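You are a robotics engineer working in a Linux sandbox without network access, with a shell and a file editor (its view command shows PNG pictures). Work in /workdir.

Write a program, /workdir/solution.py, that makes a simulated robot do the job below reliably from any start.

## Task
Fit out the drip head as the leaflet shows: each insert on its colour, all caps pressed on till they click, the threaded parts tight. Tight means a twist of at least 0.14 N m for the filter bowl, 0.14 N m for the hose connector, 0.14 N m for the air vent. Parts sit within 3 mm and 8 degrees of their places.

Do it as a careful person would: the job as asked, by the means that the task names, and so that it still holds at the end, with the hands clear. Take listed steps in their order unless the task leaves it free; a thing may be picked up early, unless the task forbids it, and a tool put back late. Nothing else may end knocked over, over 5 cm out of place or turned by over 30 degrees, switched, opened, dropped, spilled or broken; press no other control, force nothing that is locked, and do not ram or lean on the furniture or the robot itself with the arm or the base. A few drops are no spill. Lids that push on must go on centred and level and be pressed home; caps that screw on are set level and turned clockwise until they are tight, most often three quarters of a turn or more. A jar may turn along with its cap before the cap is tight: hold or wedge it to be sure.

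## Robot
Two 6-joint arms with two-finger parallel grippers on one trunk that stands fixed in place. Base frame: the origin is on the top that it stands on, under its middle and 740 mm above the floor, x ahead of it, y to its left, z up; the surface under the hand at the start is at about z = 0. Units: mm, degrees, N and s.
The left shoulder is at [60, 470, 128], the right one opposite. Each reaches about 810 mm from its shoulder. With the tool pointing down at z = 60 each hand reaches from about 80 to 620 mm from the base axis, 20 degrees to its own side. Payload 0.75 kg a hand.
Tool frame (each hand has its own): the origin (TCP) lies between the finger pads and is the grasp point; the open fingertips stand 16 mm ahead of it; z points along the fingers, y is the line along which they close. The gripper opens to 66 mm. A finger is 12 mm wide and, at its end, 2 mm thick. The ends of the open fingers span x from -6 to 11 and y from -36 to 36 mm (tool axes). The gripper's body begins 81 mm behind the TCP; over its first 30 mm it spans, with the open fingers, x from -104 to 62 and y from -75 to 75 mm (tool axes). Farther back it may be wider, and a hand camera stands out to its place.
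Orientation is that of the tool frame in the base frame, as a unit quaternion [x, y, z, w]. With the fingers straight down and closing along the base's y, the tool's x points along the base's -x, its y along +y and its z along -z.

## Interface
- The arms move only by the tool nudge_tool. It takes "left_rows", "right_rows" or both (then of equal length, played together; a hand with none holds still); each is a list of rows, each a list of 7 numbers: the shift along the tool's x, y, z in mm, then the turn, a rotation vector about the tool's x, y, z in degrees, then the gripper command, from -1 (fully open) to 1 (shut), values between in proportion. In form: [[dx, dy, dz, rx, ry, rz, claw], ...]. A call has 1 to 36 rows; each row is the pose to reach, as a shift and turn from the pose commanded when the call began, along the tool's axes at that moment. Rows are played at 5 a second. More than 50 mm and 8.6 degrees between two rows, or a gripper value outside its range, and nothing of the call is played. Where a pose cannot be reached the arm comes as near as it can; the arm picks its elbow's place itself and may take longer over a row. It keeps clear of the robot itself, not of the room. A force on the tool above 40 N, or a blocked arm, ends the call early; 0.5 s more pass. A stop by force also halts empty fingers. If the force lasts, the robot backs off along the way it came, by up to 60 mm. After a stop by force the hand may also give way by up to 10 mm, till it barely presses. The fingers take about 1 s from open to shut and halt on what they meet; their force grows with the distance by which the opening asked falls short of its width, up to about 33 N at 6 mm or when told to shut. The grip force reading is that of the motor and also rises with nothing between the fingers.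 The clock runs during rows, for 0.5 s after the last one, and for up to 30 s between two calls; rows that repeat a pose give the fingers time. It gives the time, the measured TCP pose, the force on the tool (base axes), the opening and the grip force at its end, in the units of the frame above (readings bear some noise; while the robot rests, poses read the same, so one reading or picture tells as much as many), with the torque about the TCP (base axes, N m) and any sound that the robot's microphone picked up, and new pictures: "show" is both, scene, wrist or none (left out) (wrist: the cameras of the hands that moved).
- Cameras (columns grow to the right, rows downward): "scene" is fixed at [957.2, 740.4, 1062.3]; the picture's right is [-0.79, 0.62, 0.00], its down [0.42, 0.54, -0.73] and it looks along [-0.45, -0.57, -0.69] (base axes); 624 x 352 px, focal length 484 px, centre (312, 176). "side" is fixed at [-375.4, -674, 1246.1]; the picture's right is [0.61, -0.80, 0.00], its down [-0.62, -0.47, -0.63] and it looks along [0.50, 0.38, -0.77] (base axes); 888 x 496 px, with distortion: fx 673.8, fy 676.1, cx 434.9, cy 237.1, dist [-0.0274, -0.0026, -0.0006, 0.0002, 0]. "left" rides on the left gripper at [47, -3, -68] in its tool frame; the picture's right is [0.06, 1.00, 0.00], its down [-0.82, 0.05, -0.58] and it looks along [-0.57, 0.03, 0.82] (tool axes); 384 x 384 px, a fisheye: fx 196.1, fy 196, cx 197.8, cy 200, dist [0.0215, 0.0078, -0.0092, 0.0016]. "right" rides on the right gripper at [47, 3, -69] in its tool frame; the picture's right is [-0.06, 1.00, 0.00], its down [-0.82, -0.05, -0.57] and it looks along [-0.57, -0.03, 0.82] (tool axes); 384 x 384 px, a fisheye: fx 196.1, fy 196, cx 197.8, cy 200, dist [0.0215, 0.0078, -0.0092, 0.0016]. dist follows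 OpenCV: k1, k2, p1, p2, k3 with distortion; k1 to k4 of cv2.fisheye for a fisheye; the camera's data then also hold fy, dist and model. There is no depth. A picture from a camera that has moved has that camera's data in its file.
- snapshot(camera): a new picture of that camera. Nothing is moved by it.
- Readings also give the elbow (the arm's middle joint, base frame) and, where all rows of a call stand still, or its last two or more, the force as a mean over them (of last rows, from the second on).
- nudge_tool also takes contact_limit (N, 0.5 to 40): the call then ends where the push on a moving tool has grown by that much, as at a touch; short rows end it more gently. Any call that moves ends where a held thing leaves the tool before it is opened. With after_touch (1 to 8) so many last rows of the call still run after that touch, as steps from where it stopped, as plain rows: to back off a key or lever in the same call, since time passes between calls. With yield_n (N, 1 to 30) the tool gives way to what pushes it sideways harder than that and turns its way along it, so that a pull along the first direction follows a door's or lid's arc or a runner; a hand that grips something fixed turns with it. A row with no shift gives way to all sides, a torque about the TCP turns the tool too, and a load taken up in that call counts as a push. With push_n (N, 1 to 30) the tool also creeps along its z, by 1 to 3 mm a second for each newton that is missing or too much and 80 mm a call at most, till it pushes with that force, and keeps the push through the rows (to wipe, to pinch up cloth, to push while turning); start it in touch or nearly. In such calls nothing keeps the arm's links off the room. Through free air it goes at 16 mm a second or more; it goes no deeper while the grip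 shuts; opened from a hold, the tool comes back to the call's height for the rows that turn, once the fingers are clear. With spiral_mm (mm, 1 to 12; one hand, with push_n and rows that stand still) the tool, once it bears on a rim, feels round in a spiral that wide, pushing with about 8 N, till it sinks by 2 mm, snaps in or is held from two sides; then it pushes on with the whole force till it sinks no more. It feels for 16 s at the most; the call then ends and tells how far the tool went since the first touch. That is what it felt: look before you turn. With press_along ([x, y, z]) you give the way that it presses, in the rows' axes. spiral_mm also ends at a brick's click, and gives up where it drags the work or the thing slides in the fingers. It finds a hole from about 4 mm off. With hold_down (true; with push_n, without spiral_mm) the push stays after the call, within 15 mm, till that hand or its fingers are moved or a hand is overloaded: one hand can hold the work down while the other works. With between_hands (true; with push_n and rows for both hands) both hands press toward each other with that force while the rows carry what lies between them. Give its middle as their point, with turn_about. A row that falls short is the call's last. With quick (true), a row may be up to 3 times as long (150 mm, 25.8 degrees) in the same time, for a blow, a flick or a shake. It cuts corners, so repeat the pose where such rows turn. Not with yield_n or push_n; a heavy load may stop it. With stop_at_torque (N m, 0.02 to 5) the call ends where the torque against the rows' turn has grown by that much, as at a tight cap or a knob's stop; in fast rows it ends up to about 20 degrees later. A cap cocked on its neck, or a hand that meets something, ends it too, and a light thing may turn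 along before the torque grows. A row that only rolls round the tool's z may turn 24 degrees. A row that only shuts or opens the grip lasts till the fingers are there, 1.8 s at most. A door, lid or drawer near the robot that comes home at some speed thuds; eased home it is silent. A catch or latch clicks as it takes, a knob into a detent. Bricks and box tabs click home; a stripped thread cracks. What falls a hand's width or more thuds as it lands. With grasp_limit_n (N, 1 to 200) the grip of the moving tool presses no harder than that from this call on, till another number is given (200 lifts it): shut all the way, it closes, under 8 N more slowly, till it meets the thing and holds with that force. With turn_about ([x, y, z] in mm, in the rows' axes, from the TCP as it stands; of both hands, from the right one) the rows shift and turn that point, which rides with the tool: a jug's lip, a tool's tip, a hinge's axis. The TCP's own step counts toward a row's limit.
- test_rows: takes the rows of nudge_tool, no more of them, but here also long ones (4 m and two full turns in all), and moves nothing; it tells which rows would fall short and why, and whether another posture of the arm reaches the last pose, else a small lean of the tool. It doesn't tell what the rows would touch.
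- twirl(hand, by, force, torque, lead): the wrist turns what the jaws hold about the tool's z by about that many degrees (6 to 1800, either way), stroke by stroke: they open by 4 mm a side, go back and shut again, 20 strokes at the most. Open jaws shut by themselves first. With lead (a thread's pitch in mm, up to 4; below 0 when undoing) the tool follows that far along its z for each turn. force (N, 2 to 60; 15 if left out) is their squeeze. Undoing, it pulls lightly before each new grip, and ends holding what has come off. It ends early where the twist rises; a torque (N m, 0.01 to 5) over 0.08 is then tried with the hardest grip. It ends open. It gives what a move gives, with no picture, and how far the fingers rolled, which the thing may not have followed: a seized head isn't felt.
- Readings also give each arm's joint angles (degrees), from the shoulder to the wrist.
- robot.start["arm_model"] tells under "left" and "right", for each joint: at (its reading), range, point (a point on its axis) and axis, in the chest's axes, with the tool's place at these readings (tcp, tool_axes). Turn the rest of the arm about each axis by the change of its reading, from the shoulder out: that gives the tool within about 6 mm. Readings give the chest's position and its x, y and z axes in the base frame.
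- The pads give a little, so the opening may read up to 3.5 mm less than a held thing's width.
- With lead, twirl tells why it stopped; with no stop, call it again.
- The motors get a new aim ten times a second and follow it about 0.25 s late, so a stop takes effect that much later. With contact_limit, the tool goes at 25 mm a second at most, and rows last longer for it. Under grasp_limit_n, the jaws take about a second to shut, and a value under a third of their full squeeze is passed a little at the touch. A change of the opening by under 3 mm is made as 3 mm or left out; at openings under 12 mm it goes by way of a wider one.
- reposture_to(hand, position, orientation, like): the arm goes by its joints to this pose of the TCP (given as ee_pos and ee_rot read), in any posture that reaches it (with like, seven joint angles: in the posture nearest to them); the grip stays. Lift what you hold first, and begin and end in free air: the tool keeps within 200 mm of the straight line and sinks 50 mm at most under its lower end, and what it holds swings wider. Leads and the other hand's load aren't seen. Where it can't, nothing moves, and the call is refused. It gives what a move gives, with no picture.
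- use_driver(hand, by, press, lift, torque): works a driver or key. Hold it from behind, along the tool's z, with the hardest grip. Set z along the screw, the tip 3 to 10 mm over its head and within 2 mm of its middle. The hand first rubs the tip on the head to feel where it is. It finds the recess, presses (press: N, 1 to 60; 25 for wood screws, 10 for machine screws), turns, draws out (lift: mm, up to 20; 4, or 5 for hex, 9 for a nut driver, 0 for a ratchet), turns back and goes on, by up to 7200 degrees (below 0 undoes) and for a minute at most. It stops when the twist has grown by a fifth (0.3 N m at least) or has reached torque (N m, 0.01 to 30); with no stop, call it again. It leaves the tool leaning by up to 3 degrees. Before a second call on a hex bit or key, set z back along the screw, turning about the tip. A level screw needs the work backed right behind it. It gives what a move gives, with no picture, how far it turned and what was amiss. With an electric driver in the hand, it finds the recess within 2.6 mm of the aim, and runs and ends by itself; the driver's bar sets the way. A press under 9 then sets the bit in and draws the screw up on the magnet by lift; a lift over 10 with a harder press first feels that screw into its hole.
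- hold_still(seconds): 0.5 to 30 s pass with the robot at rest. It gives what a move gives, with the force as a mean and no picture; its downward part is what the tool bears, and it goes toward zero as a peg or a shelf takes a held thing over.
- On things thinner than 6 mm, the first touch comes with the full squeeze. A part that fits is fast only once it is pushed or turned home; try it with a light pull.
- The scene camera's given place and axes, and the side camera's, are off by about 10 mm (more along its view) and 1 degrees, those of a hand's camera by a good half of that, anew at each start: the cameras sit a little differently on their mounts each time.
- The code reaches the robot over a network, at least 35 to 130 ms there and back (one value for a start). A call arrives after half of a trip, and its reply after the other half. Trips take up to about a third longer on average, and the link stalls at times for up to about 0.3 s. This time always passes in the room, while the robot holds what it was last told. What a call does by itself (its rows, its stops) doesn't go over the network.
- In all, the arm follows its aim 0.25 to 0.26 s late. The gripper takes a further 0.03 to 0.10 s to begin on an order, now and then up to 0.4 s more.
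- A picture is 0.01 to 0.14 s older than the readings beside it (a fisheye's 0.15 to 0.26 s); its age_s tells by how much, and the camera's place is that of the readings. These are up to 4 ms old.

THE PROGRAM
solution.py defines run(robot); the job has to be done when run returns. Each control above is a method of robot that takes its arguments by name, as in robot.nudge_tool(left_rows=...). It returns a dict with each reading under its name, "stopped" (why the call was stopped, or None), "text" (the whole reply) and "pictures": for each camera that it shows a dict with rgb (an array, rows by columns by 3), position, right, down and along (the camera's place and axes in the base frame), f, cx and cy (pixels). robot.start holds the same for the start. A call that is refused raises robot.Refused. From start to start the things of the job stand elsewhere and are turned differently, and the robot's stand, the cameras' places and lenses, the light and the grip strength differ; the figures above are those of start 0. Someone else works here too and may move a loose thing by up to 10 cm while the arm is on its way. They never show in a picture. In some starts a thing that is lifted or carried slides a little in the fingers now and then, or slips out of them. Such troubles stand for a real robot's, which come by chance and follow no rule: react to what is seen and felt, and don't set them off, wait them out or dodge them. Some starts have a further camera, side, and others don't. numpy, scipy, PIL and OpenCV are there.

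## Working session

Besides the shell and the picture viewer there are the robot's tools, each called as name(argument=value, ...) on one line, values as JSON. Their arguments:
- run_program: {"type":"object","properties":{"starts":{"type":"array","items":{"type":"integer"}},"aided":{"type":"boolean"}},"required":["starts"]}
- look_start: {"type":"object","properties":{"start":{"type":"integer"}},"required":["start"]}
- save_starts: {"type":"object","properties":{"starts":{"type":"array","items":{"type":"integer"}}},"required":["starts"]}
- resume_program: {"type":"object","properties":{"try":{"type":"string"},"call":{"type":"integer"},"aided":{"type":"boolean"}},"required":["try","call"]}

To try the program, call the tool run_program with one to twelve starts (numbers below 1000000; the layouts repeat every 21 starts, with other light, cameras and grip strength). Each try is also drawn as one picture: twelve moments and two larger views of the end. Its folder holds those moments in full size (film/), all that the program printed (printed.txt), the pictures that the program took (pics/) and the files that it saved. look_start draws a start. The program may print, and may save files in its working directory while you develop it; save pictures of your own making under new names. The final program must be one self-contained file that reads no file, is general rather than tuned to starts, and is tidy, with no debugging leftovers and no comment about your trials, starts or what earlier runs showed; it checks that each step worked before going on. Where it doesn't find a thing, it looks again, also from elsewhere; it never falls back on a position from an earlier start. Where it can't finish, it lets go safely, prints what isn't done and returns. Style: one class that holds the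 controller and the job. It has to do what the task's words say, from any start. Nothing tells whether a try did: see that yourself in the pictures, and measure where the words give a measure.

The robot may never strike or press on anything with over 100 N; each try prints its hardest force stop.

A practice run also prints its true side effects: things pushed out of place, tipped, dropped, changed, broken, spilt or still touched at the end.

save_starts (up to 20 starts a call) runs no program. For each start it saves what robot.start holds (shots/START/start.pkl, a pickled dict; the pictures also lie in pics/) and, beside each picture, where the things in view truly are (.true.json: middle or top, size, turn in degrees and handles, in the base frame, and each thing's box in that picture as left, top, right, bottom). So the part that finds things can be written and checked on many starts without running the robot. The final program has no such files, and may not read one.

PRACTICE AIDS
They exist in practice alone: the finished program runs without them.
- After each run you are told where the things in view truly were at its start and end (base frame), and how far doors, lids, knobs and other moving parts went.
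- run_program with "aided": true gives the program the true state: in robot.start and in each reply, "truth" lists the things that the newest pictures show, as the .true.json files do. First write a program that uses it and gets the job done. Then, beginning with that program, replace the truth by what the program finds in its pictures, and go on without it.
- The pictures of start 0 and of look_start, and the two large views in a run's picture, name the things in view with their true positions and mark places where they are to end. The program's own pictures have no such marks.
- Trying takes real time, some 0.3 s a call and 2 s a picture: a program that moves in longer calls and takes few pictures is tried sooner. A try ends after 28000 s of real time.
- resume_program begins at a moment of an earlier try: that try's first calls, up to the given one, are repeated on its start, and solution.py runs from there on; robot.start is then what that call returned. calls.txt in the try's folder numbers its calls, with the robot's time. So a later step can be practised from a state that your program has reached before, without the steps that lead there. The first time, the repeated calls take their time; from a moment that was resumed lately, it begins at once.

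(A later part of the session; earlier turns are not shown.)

View /workdir/tmp/a.png

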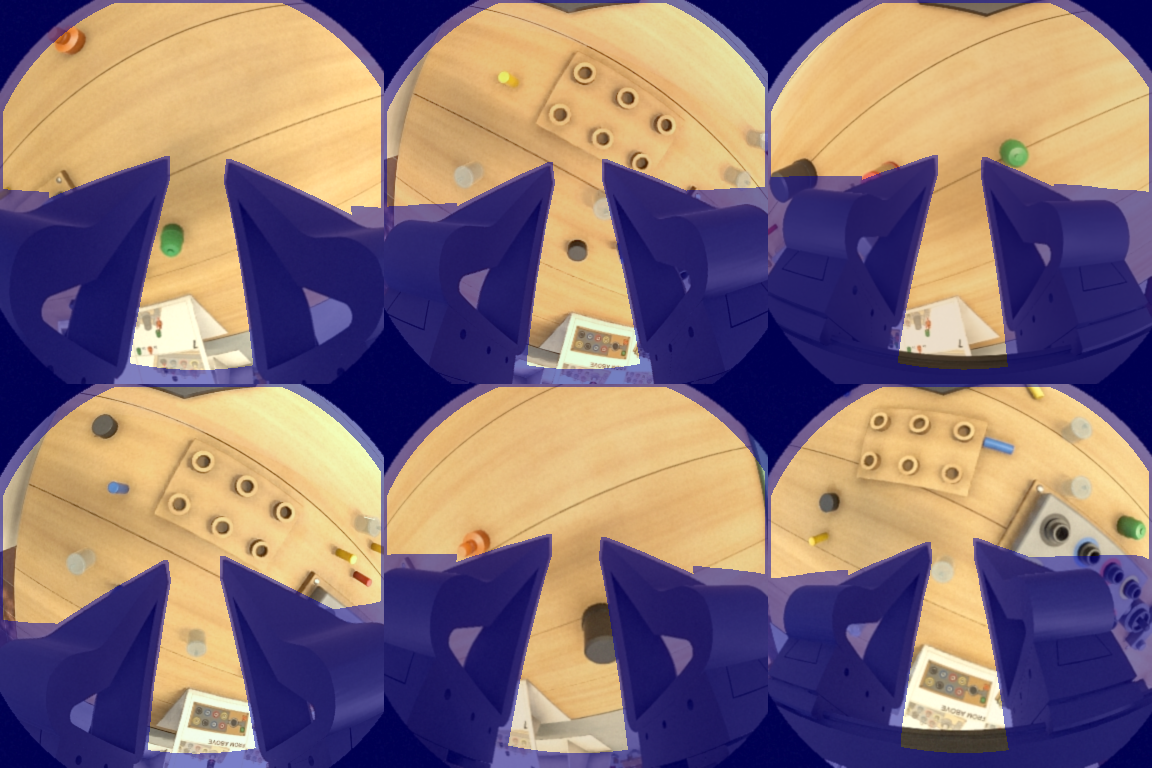

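```bash
cd /workdir && ls && cat build.sh && wc -l src/* && cat src/a_head.py
```

```text
build.sh
cam.py
core.py
exp_base.py
fit0.py
kin.py
kin2.py
lib0.py
offline.py
pics
runs
shots
solution.py
src
start0
t1.py
t2.py
t3.py
t4.py
t5.py
t6.py
t7.py
tmp
#!/bin/sh
cd /workdir; cat src/[a-y]_*.py > core.py
   60 src/a_head.py
  215 src/b_math.py
  256 src/c_core.py
  531 total
"""Fits out the drip head: inserts, clear caps, blanking caps, filter screen, bowl, connector and vent.

The hand cameras do all the measuring. The drip head serves as the calibration target for the arms' joint
offsets, the fingers as that for the cameras' mounts. Poses are 4 x 4 matrices; units are mm and degrees.
"""
from types import SimpleNamespace as Record

import cv2
import numpy as np
from scipy.optimize import least_squares
from scipy.spatial.transform import Rotation

HANDS = ("left", "right")
UP = np.array([0.0, 0.0, 1.0])

# The arms: shoulder places, link offsets, joint limits kept by the planner, and the joints' friction play.
SHOULDER = {"left": np.array([60.0, 470.0, 128.0]), "right": np.array([60.0, -470.0, 128.0])}
JOINT_SIGN = {"left": np.array([-1, 1, 1, -1, 1, -1]), "right": np.ones(6)}
LINKS = np.array([[0, 0, 0], [59.55, 0, 300], [0, 0, 300], [0, 0, 0], [0, 0, 0], [0, 0, 199.8]])
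JOINT_LOW = np.array([-150, -90, 26, -120, 12, -165])
JOINT_HIGH = np.array([150, 64, 170, 120, 121, 165])
JOINT_PLAY = np.array([0.08, 0.75, 0.45, 0.1, 0.25, 0.18])
FULL_OPENING = 66.0

# A finger's outline as its hand's camera sees it: (from, to, samples), y counted from the half opening.
FINGER_EDGES = [((14.6, 15.18, -15.53), (8.5, 1.85, 14.5), 20),
                ((7.3, 0.25, 14.16), (2.8, 0.24, 13.57), 6),
                ((-3.0, 0.48, 8.6), (-24.1, 6.5, -50.1), 30)]
FINGER_SHADE = [[(8.5, 0.2, 15.5), (0, 0.2, 14), (-33, 9, -76), (-20, 30, -95), (20, 70, -85), (28, 70, -62),
                 (22, 31, -51)],
                [(27, 12, -42), (27, 50, -42), (32, 50, -75), (10, 12, -75)]]
TIP_X, TIP_Z = 4.0, 15.0

# Colours as they look once the table's wood has been balanced to WOOD.
WOOD = np.array([225.0, 172.0, 100.0])
COLOURS = {"board": (205, 150, 90), "grey": (128, 122, 116), "thread": (95, 90, 85), "dark": (60, 55, 50),
           "red": (205, 55, 45), "blue": (50, 90, 170), "yellow": (225, 185, 45), "clear": (185, 175, 150),
           "orange": (215, 100, 35), "green": (55, 135, 55), "mesh": (150, 100, 50)}

# The drip head in its own frame: origin on the table under the middle of the outlets, y toward the filter.
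OUTLETS = [(x, y, colour) for x, row in ((-28, ("dark", "blue", "red", "yellow")), (28, ("yellow", "dark", "blue", "red")))
           for y, colour in zip((-75, -25, 25, 75), row)]
SOCKET, STUDS = (0, 143.2), {"connector": (-34, 208.7), "vent": (34, 208.7)}
HEAD_CYLINDERS = ([(x, y, r, z0, z1, c) for x, y, colour in OUTLETS
                   for r, z0, z1, c in ((18.5, 38, 39.1, colour), (13.3, 39.1, 46.1, "dark"), (9.7, 46.1, 55.6, "dark"))]
                  + [(*SOCKET, 27.9, 12, 38, "grey"), (*SOCKET, 20.4, 38, 48.9, "thread"), (*SOCKET, 5.8, 48.9, 66, "thread")]
                  + [(*stud, 8.8, 36.7, 50, "grey") for stud in STUDS.values()])
HEAD_BOXES = [((-59.7, -101.5, 12), (59.7, 103.4, 38)), ((-50.1, 194.1, 12), (50.1, 223.5, 36.7)),
              ((-9, 100, 16), (9, 200, 34))]

# The loose parts as stacks of cylinders (radius, from, to, colour), upright on the table.
SHAPES = {"red": [(6, 0, 34, "red")], "blue": [(6, 0, 34, "blue")], "yellow": [(6, 0, 34, "yellow")],
          "cap": [(13.5, 0, 34, "clear")],
          "blank": [(13.5, 0, 16, "dark")],
          "screen": [(14.5, 0, 5, "red"), (13.5, 5, 50, "mesh"), (14.5, 50, 55, "red")],
          "bowl": [(27, 0, 14, "dark"), (24, 14, 66, "dark")],
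          "connector": [(14, 0, 18, "orange"), (7, 18, 42, "orange")],
          "vent": [(14, 0, 28, "green"), (10, 28, 38, "green")]}
```

```bash
cd /workdir && cat src/b_math.py
```

```text
def turn(rotvec):
    """Rotation matrix of a rotation vector in degrees."""
    return Rotation.from_rotvec(rotvec, degrees=True).as_matrix()


def rotvec(matrix):
    return Rotation.from_matrix(matrix).as_rotvec(degrees=True)


def pose(position=(0, 0, 0), axes=np.eye(3)):
    position, axes = np.asarray(position, float), np.asarray(axes, float)
    out = np.zeros(np.broadcast_shapes(position.shape[:-1], axes.shape[:-2]) + (4, 4))
    out[..., :3, :3], out[..., :3, 3], out[..., 3, 3] = axes, position, 1
    return out


def step(vector):
    """The pose that a shift and a rotation vector, six numbers in all, stand for."""
    vector = np.asarray(vector, float)
    return pose(vector[..., :3], turn(vector[..., 3:]))


def unstep(matrix):
    return np.concatenate([matrix[..., :3, 3], rotvec(matrix[..., :3, :3])], -1)


def shifted(matrix, shift):
    return pose(matrix[..., :3, 3] + shift, matrix[..., :3, :3])


def carry(matrix, points):
    return np.asarray(points, float) @ matrix[:3, :3].T + matrix[:3, 3]


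def unit(vectors):
    return vectors / (np.linalg.norm(vectors, axis=-1, keepdims=True) + 1e-9)


def angle_between(a, b):
    return np.degrees(np.arccos(np.clip(np.sum(unit(a) * unit(b), -1), -1, 1)))


def axis_turn(axis, degrees):
    """Rotation matrices about y (axis 1) or z (axis 2)."""
    c, s = np.cos(np.radians(degrees)), np.sin(np.radians(degrees))
    i, j = (axis + 1) % 3, (axis + 2) % 3
    out = np.zeros(np.shape(degrees) + (3, 3))
    out[..., axis, axis], out[..., i, i], out[..., j, j], out[..., j, i], out[..., i, j] = 1, c, c, s, -s
    return out


def forward(hand, joints):
    """Tool poses at these joint angles."""
    position, axes = SHOULDER[hand], np.eye(3)
    for k, axis in enumerate((2, 1, 1, 2, 1, 2)):
        axes = axes @ axis_turn(axis, joints[..., k])
        position = position + axes @ LINKS[k]
    return pose(position, axes)


def inverse(hand, tool):
    """Elbow-up joint angles for these tool poses; out of reach, the arm comes out straight."""
    axes = tool[..., :3, :3]
    wrist = tool[..., :3, 3] - LINKS[5, 2] * axes[..., 2] - SHOULDER[hand]
    upper, fore, crank = np.linalg.norm(LINKS[1]), LINKS[2, 2], np.arctan2(LINKS[1, 0], LINKS[1, 2])
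    bend = np.arccos(np.clip((np.sum(wrist ** 2, -1) - upper ** 2 - fore ** 2) / (2 * upper * fore), -1, 1))
    lean = (np.arctan2(np.hypot(wrist[..., 0], wrist[..., 1]), wrist[..., 2])
            - np.arctan2(fore * np.sin(bend), upper + fore * np.cos(bend)))
    waist = np.arctan2(wrist[..., 1], wrist[..., 0])
    rest = np.swapaxes(axis_turn(2, np.degrees(waist)) @ axis_turn(1, np.degrees(lean + bend)), -1, -2) @ axes
    return np.degrees(np.stack([waist, lean - crank, bend + crank, np.arctan2(rest[..., 1, 2], rest[..., 0, 2]),
                                np.arccos(np.clip(rest[..., 2, 2], -1, 1)),
                                np.arctan2(rest[..., 2, 1], -rest[..., 2, 0])], -1))


def joint_margin(hand, tool):
    joints = inverse(hand, tool)
    return np.minimum(joints - JOINT_LOW, JOINT_HIGH - joints).min(-1)


def hand_axes(heading, pitch=0.0):
    """Tool axes with the camera looking toward the heading, and the fingers pitched that way from straight down."""
    return axis_turn(2, heading) @ axis_turn(1, 180 - np.asarray(pitch, float))


def bearing(hand, point):
    return np.degrees(np.arctan2(point[1] - SHOULDER[hand][1], point[0] - SHOULDER[hand][0]))


def project(lens, points):
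    """Pixels of points given in the frame of a fisheye camera."""
    off_axis = np.hypot(points[..., 0], points[..., 1]) + 1e-9
    theta = np.arctan2(off_axis, points[..., 2])
    scale = theta * np.polyval([*lens["dist"][::-1], 1], theta ** 2) / off_axis
    return points[..., :2] * scale[..., None] * (lens["f"], lens["fy"]) + (lens["cx"], lens["cy"])


def unproject(lens, pixels):
    flat = (np.asarray(pixels, float) - (lens["cx"], lens["cy"])) / (lens["f"], lens["fy"])
    bent = np.linalg.norm(flat, axis=-1, keepdims=True) + 1e-9
    theta = bent
    for _ in range(4):
        theta = bent / np.polyval([*lens["dist"][::-1], 1], theta ** 2)
    return np.concatenate([flat / bent * np.sin(theta), np.cos(theta)], -1)


def sample(image, pixels):
    """Bilinear values of an image; zero outside it."""
    flat = np.asarray(pixels, np.float32).reshape(-1, 2)
    padded = np.pad(flat, ((0, 1024 - len(flat) % 1024), (0, 0))).reshape(-1, 1024, 2)
    values = cv2.remap(image, padded, None, cv2.INTER_LINEAR).reshape(-1, *image.shape[2:])
    return values[:len(flat)].reshape(pixels.shape[:-1] + image.shape[2:])


def cast(eye, rays, cylinders, boxes=()):
    """Distance, index (-1 for none) and whether it is an end face, of the first solid that each ray meets."""
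    solids = np.array([c[:5] for c in cylinders], float)
    rays = np.where(np.abs(rays) < 1e-9, 1e-9, rays)
    offset = eye[:2] - solids[:, :2]
    a, b = np.sum(rays[:, :2] ** 2, 1)[:, None], rays[:, :2] @ offset.T
    root = b * b - a * (np.sum(offset ** 2, 1) - solids[:, 2] ** 2)
    wall_in, wall_out = ((-b + s * np.sqrt(np.maximum(root, 0))) / a for s in (-1, 1))
    low, high = ((solids[:, k] - eye[2]) / rays[:, 2:] for k in (3, 4))
    enter = np.maximum(wall_in, np.minimum(low, high))
    met = (root > 0) & (enter > 0) & (enter < np.minimum(wall_out, np.maximum(low, high)))
    distances, ends = [np.where(met, enter, np.inf)], [enter > wall_in]
    for corners in boxes:
        planes = (np.array(corners)[:, None] - eye) / rays
        enter = planes.min(0).max(1, keepdims=True)
        distances.append(np.where((enter > 0) & (enter < planes.max(0).min(1, keepdims=True)), enter, np.inf))
        ends.append(planes.min(0)[:, 2:] == enter)
    distances, rows = np.hstack(distances), np.arange(len(rays))
    first = distances.argmin(1)
    nearest = distances[rows, first]
    return nearest, np.where(np.isfinite(nearest), first, -1), np.hstack(ends)[rows, first] | np.isinf(nearest)


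def edge_points(eye, cylinders, boxes=(), spacing=2.5):
    """Points, tangents and owners' indices along the rims and the sides of solids as seen from the eye."""
    groups = []
    for k, (x, y, radius, z0, z1, _) in enumerate(cylinders):
        around = np.linspace(0, 2 * np.pi, max(20, int(6.3 * radius / spacing)), endpoint=False)
        spokes = np.c_[np.cos(around), np.sin(around), 0 * around]
        groups += [(radius * spokes + (x, y, z), np.cross(UP, spokes), k) for z in ((z0, z1) if z1 - z0 > 2 else (z1,))]
        graze = np.arccos(min(1, radius / np.hypot(eye[0] - x, eye[1] - y)))
        heights = np.arange(z0 + spacing / 2, z1 - 1, spacing)[:, None] * UP
        for side in np.arctan2(eye[1] - y, eye[0] - x) + np.array([-graze, graze]):
            groups.append((heights + (x + radius * np.cos(side), y + radius * np.sin(side), 0), 0 * heights + UP, k))
    for k, corners in enumerate(boxes):
        rounding = 2.0
        inner = np.array(corners) + [[rounding], [-rounding]]
        for along, side, level in np.ndindex(2, 2, 2):
            run = np.arange(inner[0, along] + 2, inner[1, along] - 2, 1.8 * spacing)
            points, tangents = np.zeros((2, len(run), 3))
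            points[:, along], points[:, 1 - along], points[:, 2] = run, inner[side, 1 - along], inner[level, 2]
            tangents[:, along] = 1
            out = unit(np.cross(points - eye, tangents))
            out *= np.sign(out[:, 1 - along] * (side - 0.5) + out[:, 2] * (level - 0.5))[:, None]
            groups.append((points + rounding * out, tangents, len(cylinders) + k))
    return (np.vstack([g[0] for g in groups]), np.vstack([g[1] for g in groups]),
            np.concatenate([np.full(len(g[0]), g[2]) for g in groups]))


def image_normals(lens, body, points, tangents):
    """Pixels of a body's edge points, and the unit normals of its edges there; the body's pose is in the camera's frame."""
    pixels = project(lens, carry(body, points))
    along = unit(project(lens, carry(body, points + 0.1 * tangents)) - pixels)
    return pixels, along[:, ::-1] * (-1, 1)


def find_steps(image, pixels, normals, contrasts, reach):
    """Offsets along the normals, and weights, of the nearby colour steps most like the expected contrasts."""
    offsets = np.arange(-reach - 1.5, reach + 1.6, 0.5)
    size = np.linalg.norm(contrasts, axis=1)
    profiles = np.sum(sample(image, pixels[:, None] + offsets[:, None] * normals[:, None]) * unit(contrasts)[:, None], 2)
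    slopes, offsets = profiles[:, 4:] - profiles[:, :-4], offsets[2:-2]
    best = (slopes * np.exp(-0.5 * (offsets / reach) ** 2))[:, 1:-1].argmax(1) + 1
    before, peak, after = (slopes[np.arange(len(best)), best + k] for k in (-1, 0, 1))
    found = (peak >= before) & (peak >= after) & (peak > np.maximum(0.2 * size, 5))
    return (offsets[best] + 0.25 * (before - after) / np.minimum(before - 2 * peak + after, -1e-6),
            found * np.clip(peak / 30, 0, 1))


def track(view, body, edges, spread, reaches, pivot=np.eye(4)):
    """Moves a body (posed in the camera's frame) till its edges lie on those of the picture.

    edges(body) gives points, pixels, normals and contrasts. The spread is how far the first pose may be off, as a
    step in the pivot frame, which is given in the body's.
    """
    prior, moved = np.diag(1 / np.asarray(spread, float) ** 2), np.zeros(6)
    before, after = body @ pivot, np.linalg.inv(pivot)
    information, share, count = np.zeros((6, 6)), 0.0, 0
    for reach in reaches:
        points, pixels, normals, contrasts = edges(before @ step(moved) @ after)
        if len(points) < 8:
            return Record(pose=body, information=np.zeros((6, 6)), share=0.0, count=0, moved=0 * moved)
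        offsets, strength = find_steps(view.image, pixels, normals, contrasts, reach)
        goals, points = pixels + offsets[:, None] * normals, carry(after, points)
        for _ in range(3):
            trials = before @ step(moved + np.vstack([np.zeros(6), 0.01 * np.eye(6)]))
            misses = np.array([np.sum((project(view.lens, carry(t, points)) - goals) * normals, 1) for t in trials])
            slopes = (misses[1:] - misses[0]) / 0.01
            weights = strength / (1 + (misses[0] / (reach / 4)) ** 2) / (reach / 2) ** 2
            information = (slopes * weights) @ slopes.T
            moved = moved - np.linalg.solve(information + prior, slopes @ (weights * misses[0]) + prior @ moved)
        fitting = (strength > 0) & (np.abs(misses[0]) < 0.8)
        share, count = fitting.mean(), int(fitting.sum())
    return Record(pose=before @ step(moved) @ after, information=information, share=share, count=count, moved=moved)


def placed(shape, x=0.0, y=0.0, z=0.0):
    """A part's cylinders with its foot at this point."""
    return [(x, y, radius, z + z0, z + z1, colour) for radius, z0, z1, colour in shape]
```

```bash
cd /workdir && cat src/c_core.py
```

```text
class DripHeadJob:
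    """The controller of both arms and the job that they do."""

    class Setback(Exception):
        """A step did not work out; it may be tried again."""

    def __init__(self, robot):
        self.robot = robot
        self.reading = robot.start
        self.arms = {hand: self.new_arm(hand) for hand in HANDS}
        self.head = None
        self.sightings = []
        self.fitted = []
        self.parts = []

    def new_arm(self, hand):
        camera = self.reading["pictures"][hand]
        tool = pose(self.reading[hand + "_ee_pos"], Rotation.from_quat(self.reading[hand + "_ee_rot"]).as_matrix())
        seen = pose(camera["position"], turn(rotvec(np.array([camera["right"], camera["down"], camera["along"]]).T)))
        mount = np.linalg.inv(tool) @ seen
        rays = unproject(camera, np.stack(np.meshgrid(*map(np.arange, camera["rgb"].shape[1::-1])), -1))
        return Record(given_mount=mount, mount=mount, offsets=np.zeros(6), lag=np.zeros(6), local=np.eye(4),
                      opening=FULL_OPENING, held=None, rays=rays, finger_fits=[])

    # ------------------------------------------------------------------ motion

    def call(self, name, **arguments):
        reply = getattr(self.robot, name)(**arguments)
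        if "left_ee_pos" in reply:
            self.reading = reply
        return reply

    def joints(self, hand):
        return np.delete(np.array(self.reading[hand + "_joint angles"], float), 2) * JOINT_SIGN[hand]

    def width(self, hand):
        return self.reading[hand + "_gripper_width"]

    def tool(self, hand):
        """Where the tool truly is: the calibrated arm, corrected by the last look at the head."""
        arm = self.arms[hand]
        return forward(hand, self.joints(hand) + arm.offsets) @ arm.local

    def play(self, hand, poses, opening=None, rest=0, **options):
        """Sends one row for each true pose, leading each joint by its friction play."""
        arm = self.arms[hand]
        if opening is not None:
            arm.opening = float(np.clip(opening, 0, FULL_OPENING))
        now = self.joints(hand)
        path = inverse(hand, np.array(poses) @ np.linalg.inv(arm.local)) - arm.offsets
        lag, aims = arm.lag, []
        for change, joints in zip(np.diff(path, axis=0, prepend=now[None]), path):
            lag = np.clip(lag + change * np.maximum(JOINT_PLAY / 0.1, 1), -JOINT_PLAY, JOINT_PLAY)
            aims.append(joints + lag)
        aims += aims[-1:] * rest
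        rows = unstep(np.linalg.inv(forward(hand, now + arm.lag)) @ forward(hand, np.array(aims)))
        claw = 1 - 2 * arm.opening / FULL_OPENING
        reply = self.call("nudge_tool", **{hand + "_rows": [[*row.tolist(), claw] for row in rows]}, **options)
        arm.lag = np.clip(aims[-1] - self.joints(hand), -JOINT_PLAY, JOINT_PLAY)
        return reply

    def between(self, start, goal, stride, swing=6.5):
        """Poses along the straight way, the start left out."""
        shift, spin = goal[:3, 3] - start[:3, 3], rotvec(goal[:3, :3] @ start[:3, :3].T)
        count = int(max(1, np.ceil(np.linalg.norm(shift) / stride), np.ceil(np.linalg.norm(spin) / swing)))
        return [pose(start[:3, 3] + k / count * shift, turn(k / count * spin) @ start[:3, :3]) for k in range(1, count + 1)]

    def go(self, hand, *goals, stride=38.0, opening=None, look=False):
        """Moves through the goals in free air; gives the view from the last one if asked to look."""
        poses = [self.tool(hand)]
        for goal in goals:
            poses += self.between(poses[-1], goal, stride)
        return self.follow(hand, poses[1:], opening, look)

    def follow(self, hand, poses, opening=None, look=False):
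        batches = [poses[k:k + 32] for k in range(0, len(poses), 32)]
        for batch in batches:
            last = batch is batches[-1]
            options = {"show": "wrist", "rest": 1} if look and last else {}
            reply = self.play(hand, batch, opening, **options)
            if reply["stopped"]:
                raise self.Setback(f"the {hand} hand was stopped: {reply['stopped']}")
            if np.linalg.norm(self.tool(hand)[:3, 3] - batch[-1][:3, 3]) > 35:
                raise self.Setback(f"the {hand} hand fell short of its goal")
        return self.view(hand, reply) if look else None

    def settle(self, hand, goal, within=0.8, tries=3):
        """Corrects the tool's place by the readings till it is this close to the goal, sideways."""
        for _ in range(tries):
            miss = self.tool(hand)[:3, 3] - goal[:3, 3]
            if np.linalg.norm(miss[:2]) < within and abs(miss[2]) < 2.5:
                break
            self.go(hand, goal)

    def grip(self, hand, opening, rest=0, **options):
        arm = self.arms[hand]
        arm.opening = float(np.clip(opening, 0, FULL_OPENING))
        row = [0.0] * 6 + [1 - 2 * arm.opening / FULL_OPENING]
        return self.call("nudge_tool", **{hand + "_rows": [row] * (1 + rest)}, **options)

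    # ------------------------------------------------------------------ pictures

    def snap(self, hand):
        return self.view(hand, self.call("snapshot", camera=hand))

    def view(self, hand, reply):
        """A hand camera's picture, balanced on the table's wood, with the arm's state at that time."""
        arm, lens = self.arms[hand], reply["pictures"][hand]
        image = cv2.GaussianBlur(lens["rgb"].astype(np.float32), (0, 0), 0.5)
        view = Record(hand=hand, lens=lens, image=image, joints=self.joints(hand), width=self.width(hand),
                      camera=self.tool(hand) @ arm.mount)
        view.free = self.past_the_hand(view)
        red, green, blue = image[view.free > 0].T
        woody = (red > 1.1 * green) & (red < 1.6 * green) & (green > 1.15 * blue) & (green < 2.4 * blue) & (red > 90)
        if woody.sum() > 500:
            image *= (WOOD / np.median(image[view.free > 0][woody], 0)).astype(np.float32)
        return view

    def past_the_hand(self, view):
        """1 where the picture shows something other than the lens's rim or the gripper."""
        arm = self.arms[view.hand]
        shade = ((arm.rays[..., 2] < 0.47) | (arm.rays @ arm.mount[2, :3] < 0.1)).astype(np.uint8)
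        for side in (-1, 1):
            for corners in FINGER_SHADE:
                rim = np.concatenate(np.linspace(corners, np.roll(corners, -1, 0), 8, endpoint=False, axis=1))
                rim = (rim + (0, view.width / 2, 0)) * (1, side, 1)
                cv2.fillPoly(shade, [project(view.lens, carry(np.linalg.inv(arm.mount), rim)).round().astype(np.int32)], 1)
        shade[[0, -1]] = shade[:, [0, -1]] = 1
        return 1 - cv2.dilate(shade, np.ones((5, 5), np.uint8)).astype(np.float32)

    # ------------------------------------------------------------------ calibration

    def measure_mount(self, view):
        """Finds where the camera sits on its hand from the outlines of the empty fingers."""
        arm = self.arms[view.hand]
        points = np.vstack([np.linspace(a, b, n) for a, b, n in FINGER_EDGES]) + (0, view.width / 2, 0)
        tangents = np.vstack([np.tile(unit(np.subtract(b, a)), (n, 1)) for a, b, n in FINGER_EDGES])
        points, tangents = np.vstack([points, points * (1, -1, 1)]), np.vstack([tangents, tangents * (-1, 1, -1)])

        def edges(body):
            return (points, *image_normals(view.lens, body, points, tangents), np.full((len(points), 3), 60.0))

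        origin = pose(arm.given_mount[:3, 3])
        guesses = np.stack(np.meshgrid(*(np.arange(-n, n + 1, 3.0) for n in (15, 12, 21))), -1).reshape(-1, 3)
        pixels = project(view.lens, (points - origin[:3, 3] - guesses[:, None]) @ arm.given_mount[:3, :3])
        across, light = 4 * edges(np.linalg.inv(arm.given_mount))[2], np.log(view.image.mean(2) + 30)
        support = np.clip(sample(light, pixels + across) - sample(light, pixels - across), -0.7, 0.7).sum(1)
        guess = shifted(arm.given_mount, guesses[support.argmax()])
        fit = track(view, np.linalg.inv(guess), edges, (6, 6, 6, 0.6, 0.6, 0.6), (6, 4, 3, 2, 2), origin)
        if fit.share < 0.5:
            return False
        arm.finger_fits.append((np.linalg.inv(fit.pose), origin, self.weights(fit.information, 0.15, 0.2)))
        if len(arm.finger_fits) == 1:
            arm.mount = arm.finger_fits[0][0]
        return True

    @staticmethod
    def weights(information, shift, swing):
        """Whitens the misses of a fitted pose, allowing for this much error of the model as well."""
        spread = np.linalg.inv(information + 1e-4 * np.eye(6)) + np.diag([shift ** 2] * 3 + [swing ** 2] * 3)
        return np.linalg.cholesky(np.linalg.inv(spread)).T

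    def head_solids(self):
        return HEAD_CYLINDERS + [c for part in self.fitted for c in placed(SHAPES[part.kind], *part.seat)]

    def head_edges(self, view, body):
        cylinders = self.head_solids()
        eye, axes = np.linalg.inv(body)[:3, 3], body[:3, :3]
        points, tangents, owners = edge_points(eye, HEAD_CYLINDERS, HEAD_BOXES[:2])
        on_box = owners >= len(HEAD_CYLINDERS)
        owners = owners + on_box * (len(cylinders) - len(HEAD_CYLINDERS))
        pixels, normals = image_normals(view.lens, body, points, tangents)
        keep = sample(view.free, pixels) > 0.99
        points, pixels, normals, owners, on_box = (a[keep] for a in (points, pixels, normals, owners, on_box))
        paints = np.array([COLOURS[c[5]] for c in cylinders] + [COLOURS["grey"]] * len(HEAD_BOXES) + [COLOURS["board"]])
        hits = [cast(eye, unproject(view.lens, pixels + s * normals) @ axes, cylinders, HEAD_BOXES) for s in (-2.2, -0.6, 0.6, 2.2)]
        colours = [paints[index] * np.where(end, 1, 0.72)[:, None] for _, index, end in hits]
        distance = np.linalg.norm(points - eye, axis=1)
        seen = (((hits[1][1] == owners) | (hits[2][1] == owners)) & (np.minimum(hits[1][0], hits[2][0]) > distance - 7)
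                & np.all([(h[1] < len(HEAD_CYLINDERS)) | (h[1] >= len(cylinders)) for h in hits], 0))
        plain = np.all(colours[0] == colours[1], 1) & np.all(colours[2] == colours[3], 1)
        contrasts = colours[3] - colours[0]
        size = np.linalg.norm(contrasts, axis=1)
        keep = seen & np.where(on_box, size > 80, plain & (size > 28))
        return points[keep], pixels[keep], normals[keep], contrasts[keep]

    def sight_head(self, view, rough=False):
        """Measures the camera's pose against the head; what the arm's model lacks becomes its local correction."""
        arm = self.arms[view.hand]
        modelled = forward(view.hand, view.joints + arm.offsets)
        body = np.linalg.inv(modelled @ arm.mount) @ self.head
        spread, reaches = ((12, 12, 12, 4, 4, 4), (10, 8, 6, 4, 3, 2, 2)) if rough else ((2, 2, 2, 0.5, 0.5, 0.5), (5, 3, 2))
        fit = track(view, body, lambda b: self.head_edges(view, b), spread, reaches, np.linalg.inv(body))
        if fit.count < 50 or fit.share < 0.45:
            return None
        view.camera = self.head @ np.linalg.inv(fit.pose)
        arm.local = np.linalg.inv(modelled) @ view.camera @ np.linalg.inv(arm.mount)
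        return Record(hand=view.hand, joints=view.joints, head=fit.pose, weights=self.weights(fit.information, 0.6, 0.2),
                      count=fit.count, share=fit.share)

    def calibrate(self):
        """Solves for the head's place, the joint offsets and the cameras' mounts from all sightings."""
        def unpack(x):
            return pose((x[0], x[1], 0), axis_turn(2, x[2])), dict(zip(HANDS, x[3:].reshape(2, 12)))

        def mount(hand, errors):
            given = self.arms[hand].given_mount
            return pose(given[:3, 3] + errors[6:9], turn(errors[9:]) @ given[:3, :3])

        def misses(x):
            head, errors = unpack(x)
            out = []
            for hand, arm in self.arms.items():
                out.append(errors[hand] / (0.7, 0.7, 0.7, 2, 2, 2.5, 6, 6, 9, 0.5, 0.5, 0.5))
                for measured, origin, weights in arm.finger_fits:
                    out.append(weights @ unstep(np.linalg.inv(origin) @ measured @ np.linalg.inv(mount(hand, errors[hand])) @ origin))
                own = [s for s in self.sightings if s.hand == hand]
                if own:
                    cameras = forward(hand, np.array([s.joints for s in own]) + errors[hand][:6]) @ mount(hand, errors[hand])
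                    gaps = unstep(np.linalg.inv(cameras) @ head @ np.linalg.inv([s.head for s in own]))
                    out.append(np.einsum("nij,nj->ni", [s.weights for s in own], gaps).ravel())
            return np.concatenate(out)

        start = [*self.head[:2, 3], rotvec(self.head[:3, :3])[2]]
        for arm in self.arms.values():
            start += [*arm.offsets, *(arm.mount - arm.given_mount)[:3, 3], *rotvec(arm.mount[:3, :3] @ arm.given_mount[:3, :3].T)]
        self.head, errors = unpack(least_squares(misses, start, loss="soft_l1", f_scale=2, max_nfev=12).x)
        for hand, arm in self.arms.items():
            arm.offsets, arm.mount, arm.local = errors[hand][:6], mount(hand, errors[hand]), np.eye(4)

    def spot_head(self, view):
        """The head's rough pose, from its pattern of coloured rings; None if it is not in view."""
        cell, half = 3.0, 150
        grid = np.stack(np.meshgrid(*[np.arange(-half, half) * cell] * 2, indexing="ij"), -1) + view.camera[:2, 3]
        pixels = project(view.lens, carry(np.linalg.inv(view.camera), np.dstack([grid, np.full(grid.shape[:2], 39.0)])))
        maps = {c: cv2.GaussianBlur(sample(self.likeness(view, c) * view.free, pixels), (0, 0), 2.5)
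                for c in ("red", "blue", "yellow", "grey")}
        marks = [(x, y, c) for x, y, c in OUTLETS if c != "dark"] + [(0, y, "grey") for y in (-50, 0, 50)]
        best = (0.0, None)
        for heading in range(0, 360, 4):
            axes = axis_turn(2, heading)
            support = sum(np.minimum(np.roll(maps[c], np.round(-axes[:2, :2] @ (x, y) / cell).astype(int), (0, 1)), 0.2)
                          for x, y, c in marks) + 0.2 * sum(
                np.roll(maps[c], np.round(-axes[:2, :2] @ (x, y) / cell).astype(int), (0, 1)) for x, y, c in marks[:6])
            if support.max() > best[0]:
                best = (support.max(), pose((*grid[np.unravel_index(support.argmax(), support.shape)], 0), axes))
        return best[1] if best[0] > 1.1 else None

    @staticmethod
    def likeness(view, colour):
        logs = np.log(view.image + 8)
        a, b = logs[..., 0] - logs[..., 1], logs[..., 1] - logs[..., 2]
        green = view.image[..., 1]
        return {"red": (a > 0.55) & (b < 0.5), "blue": b < -0.25, "yellow": (b > 0.85) & (a < 0.28),
                "grey": (abs(a) < 0.15) & (abs(b) < 0.22) & (green > 60) & (green < 190)}[colour].astype(np.float32)
```

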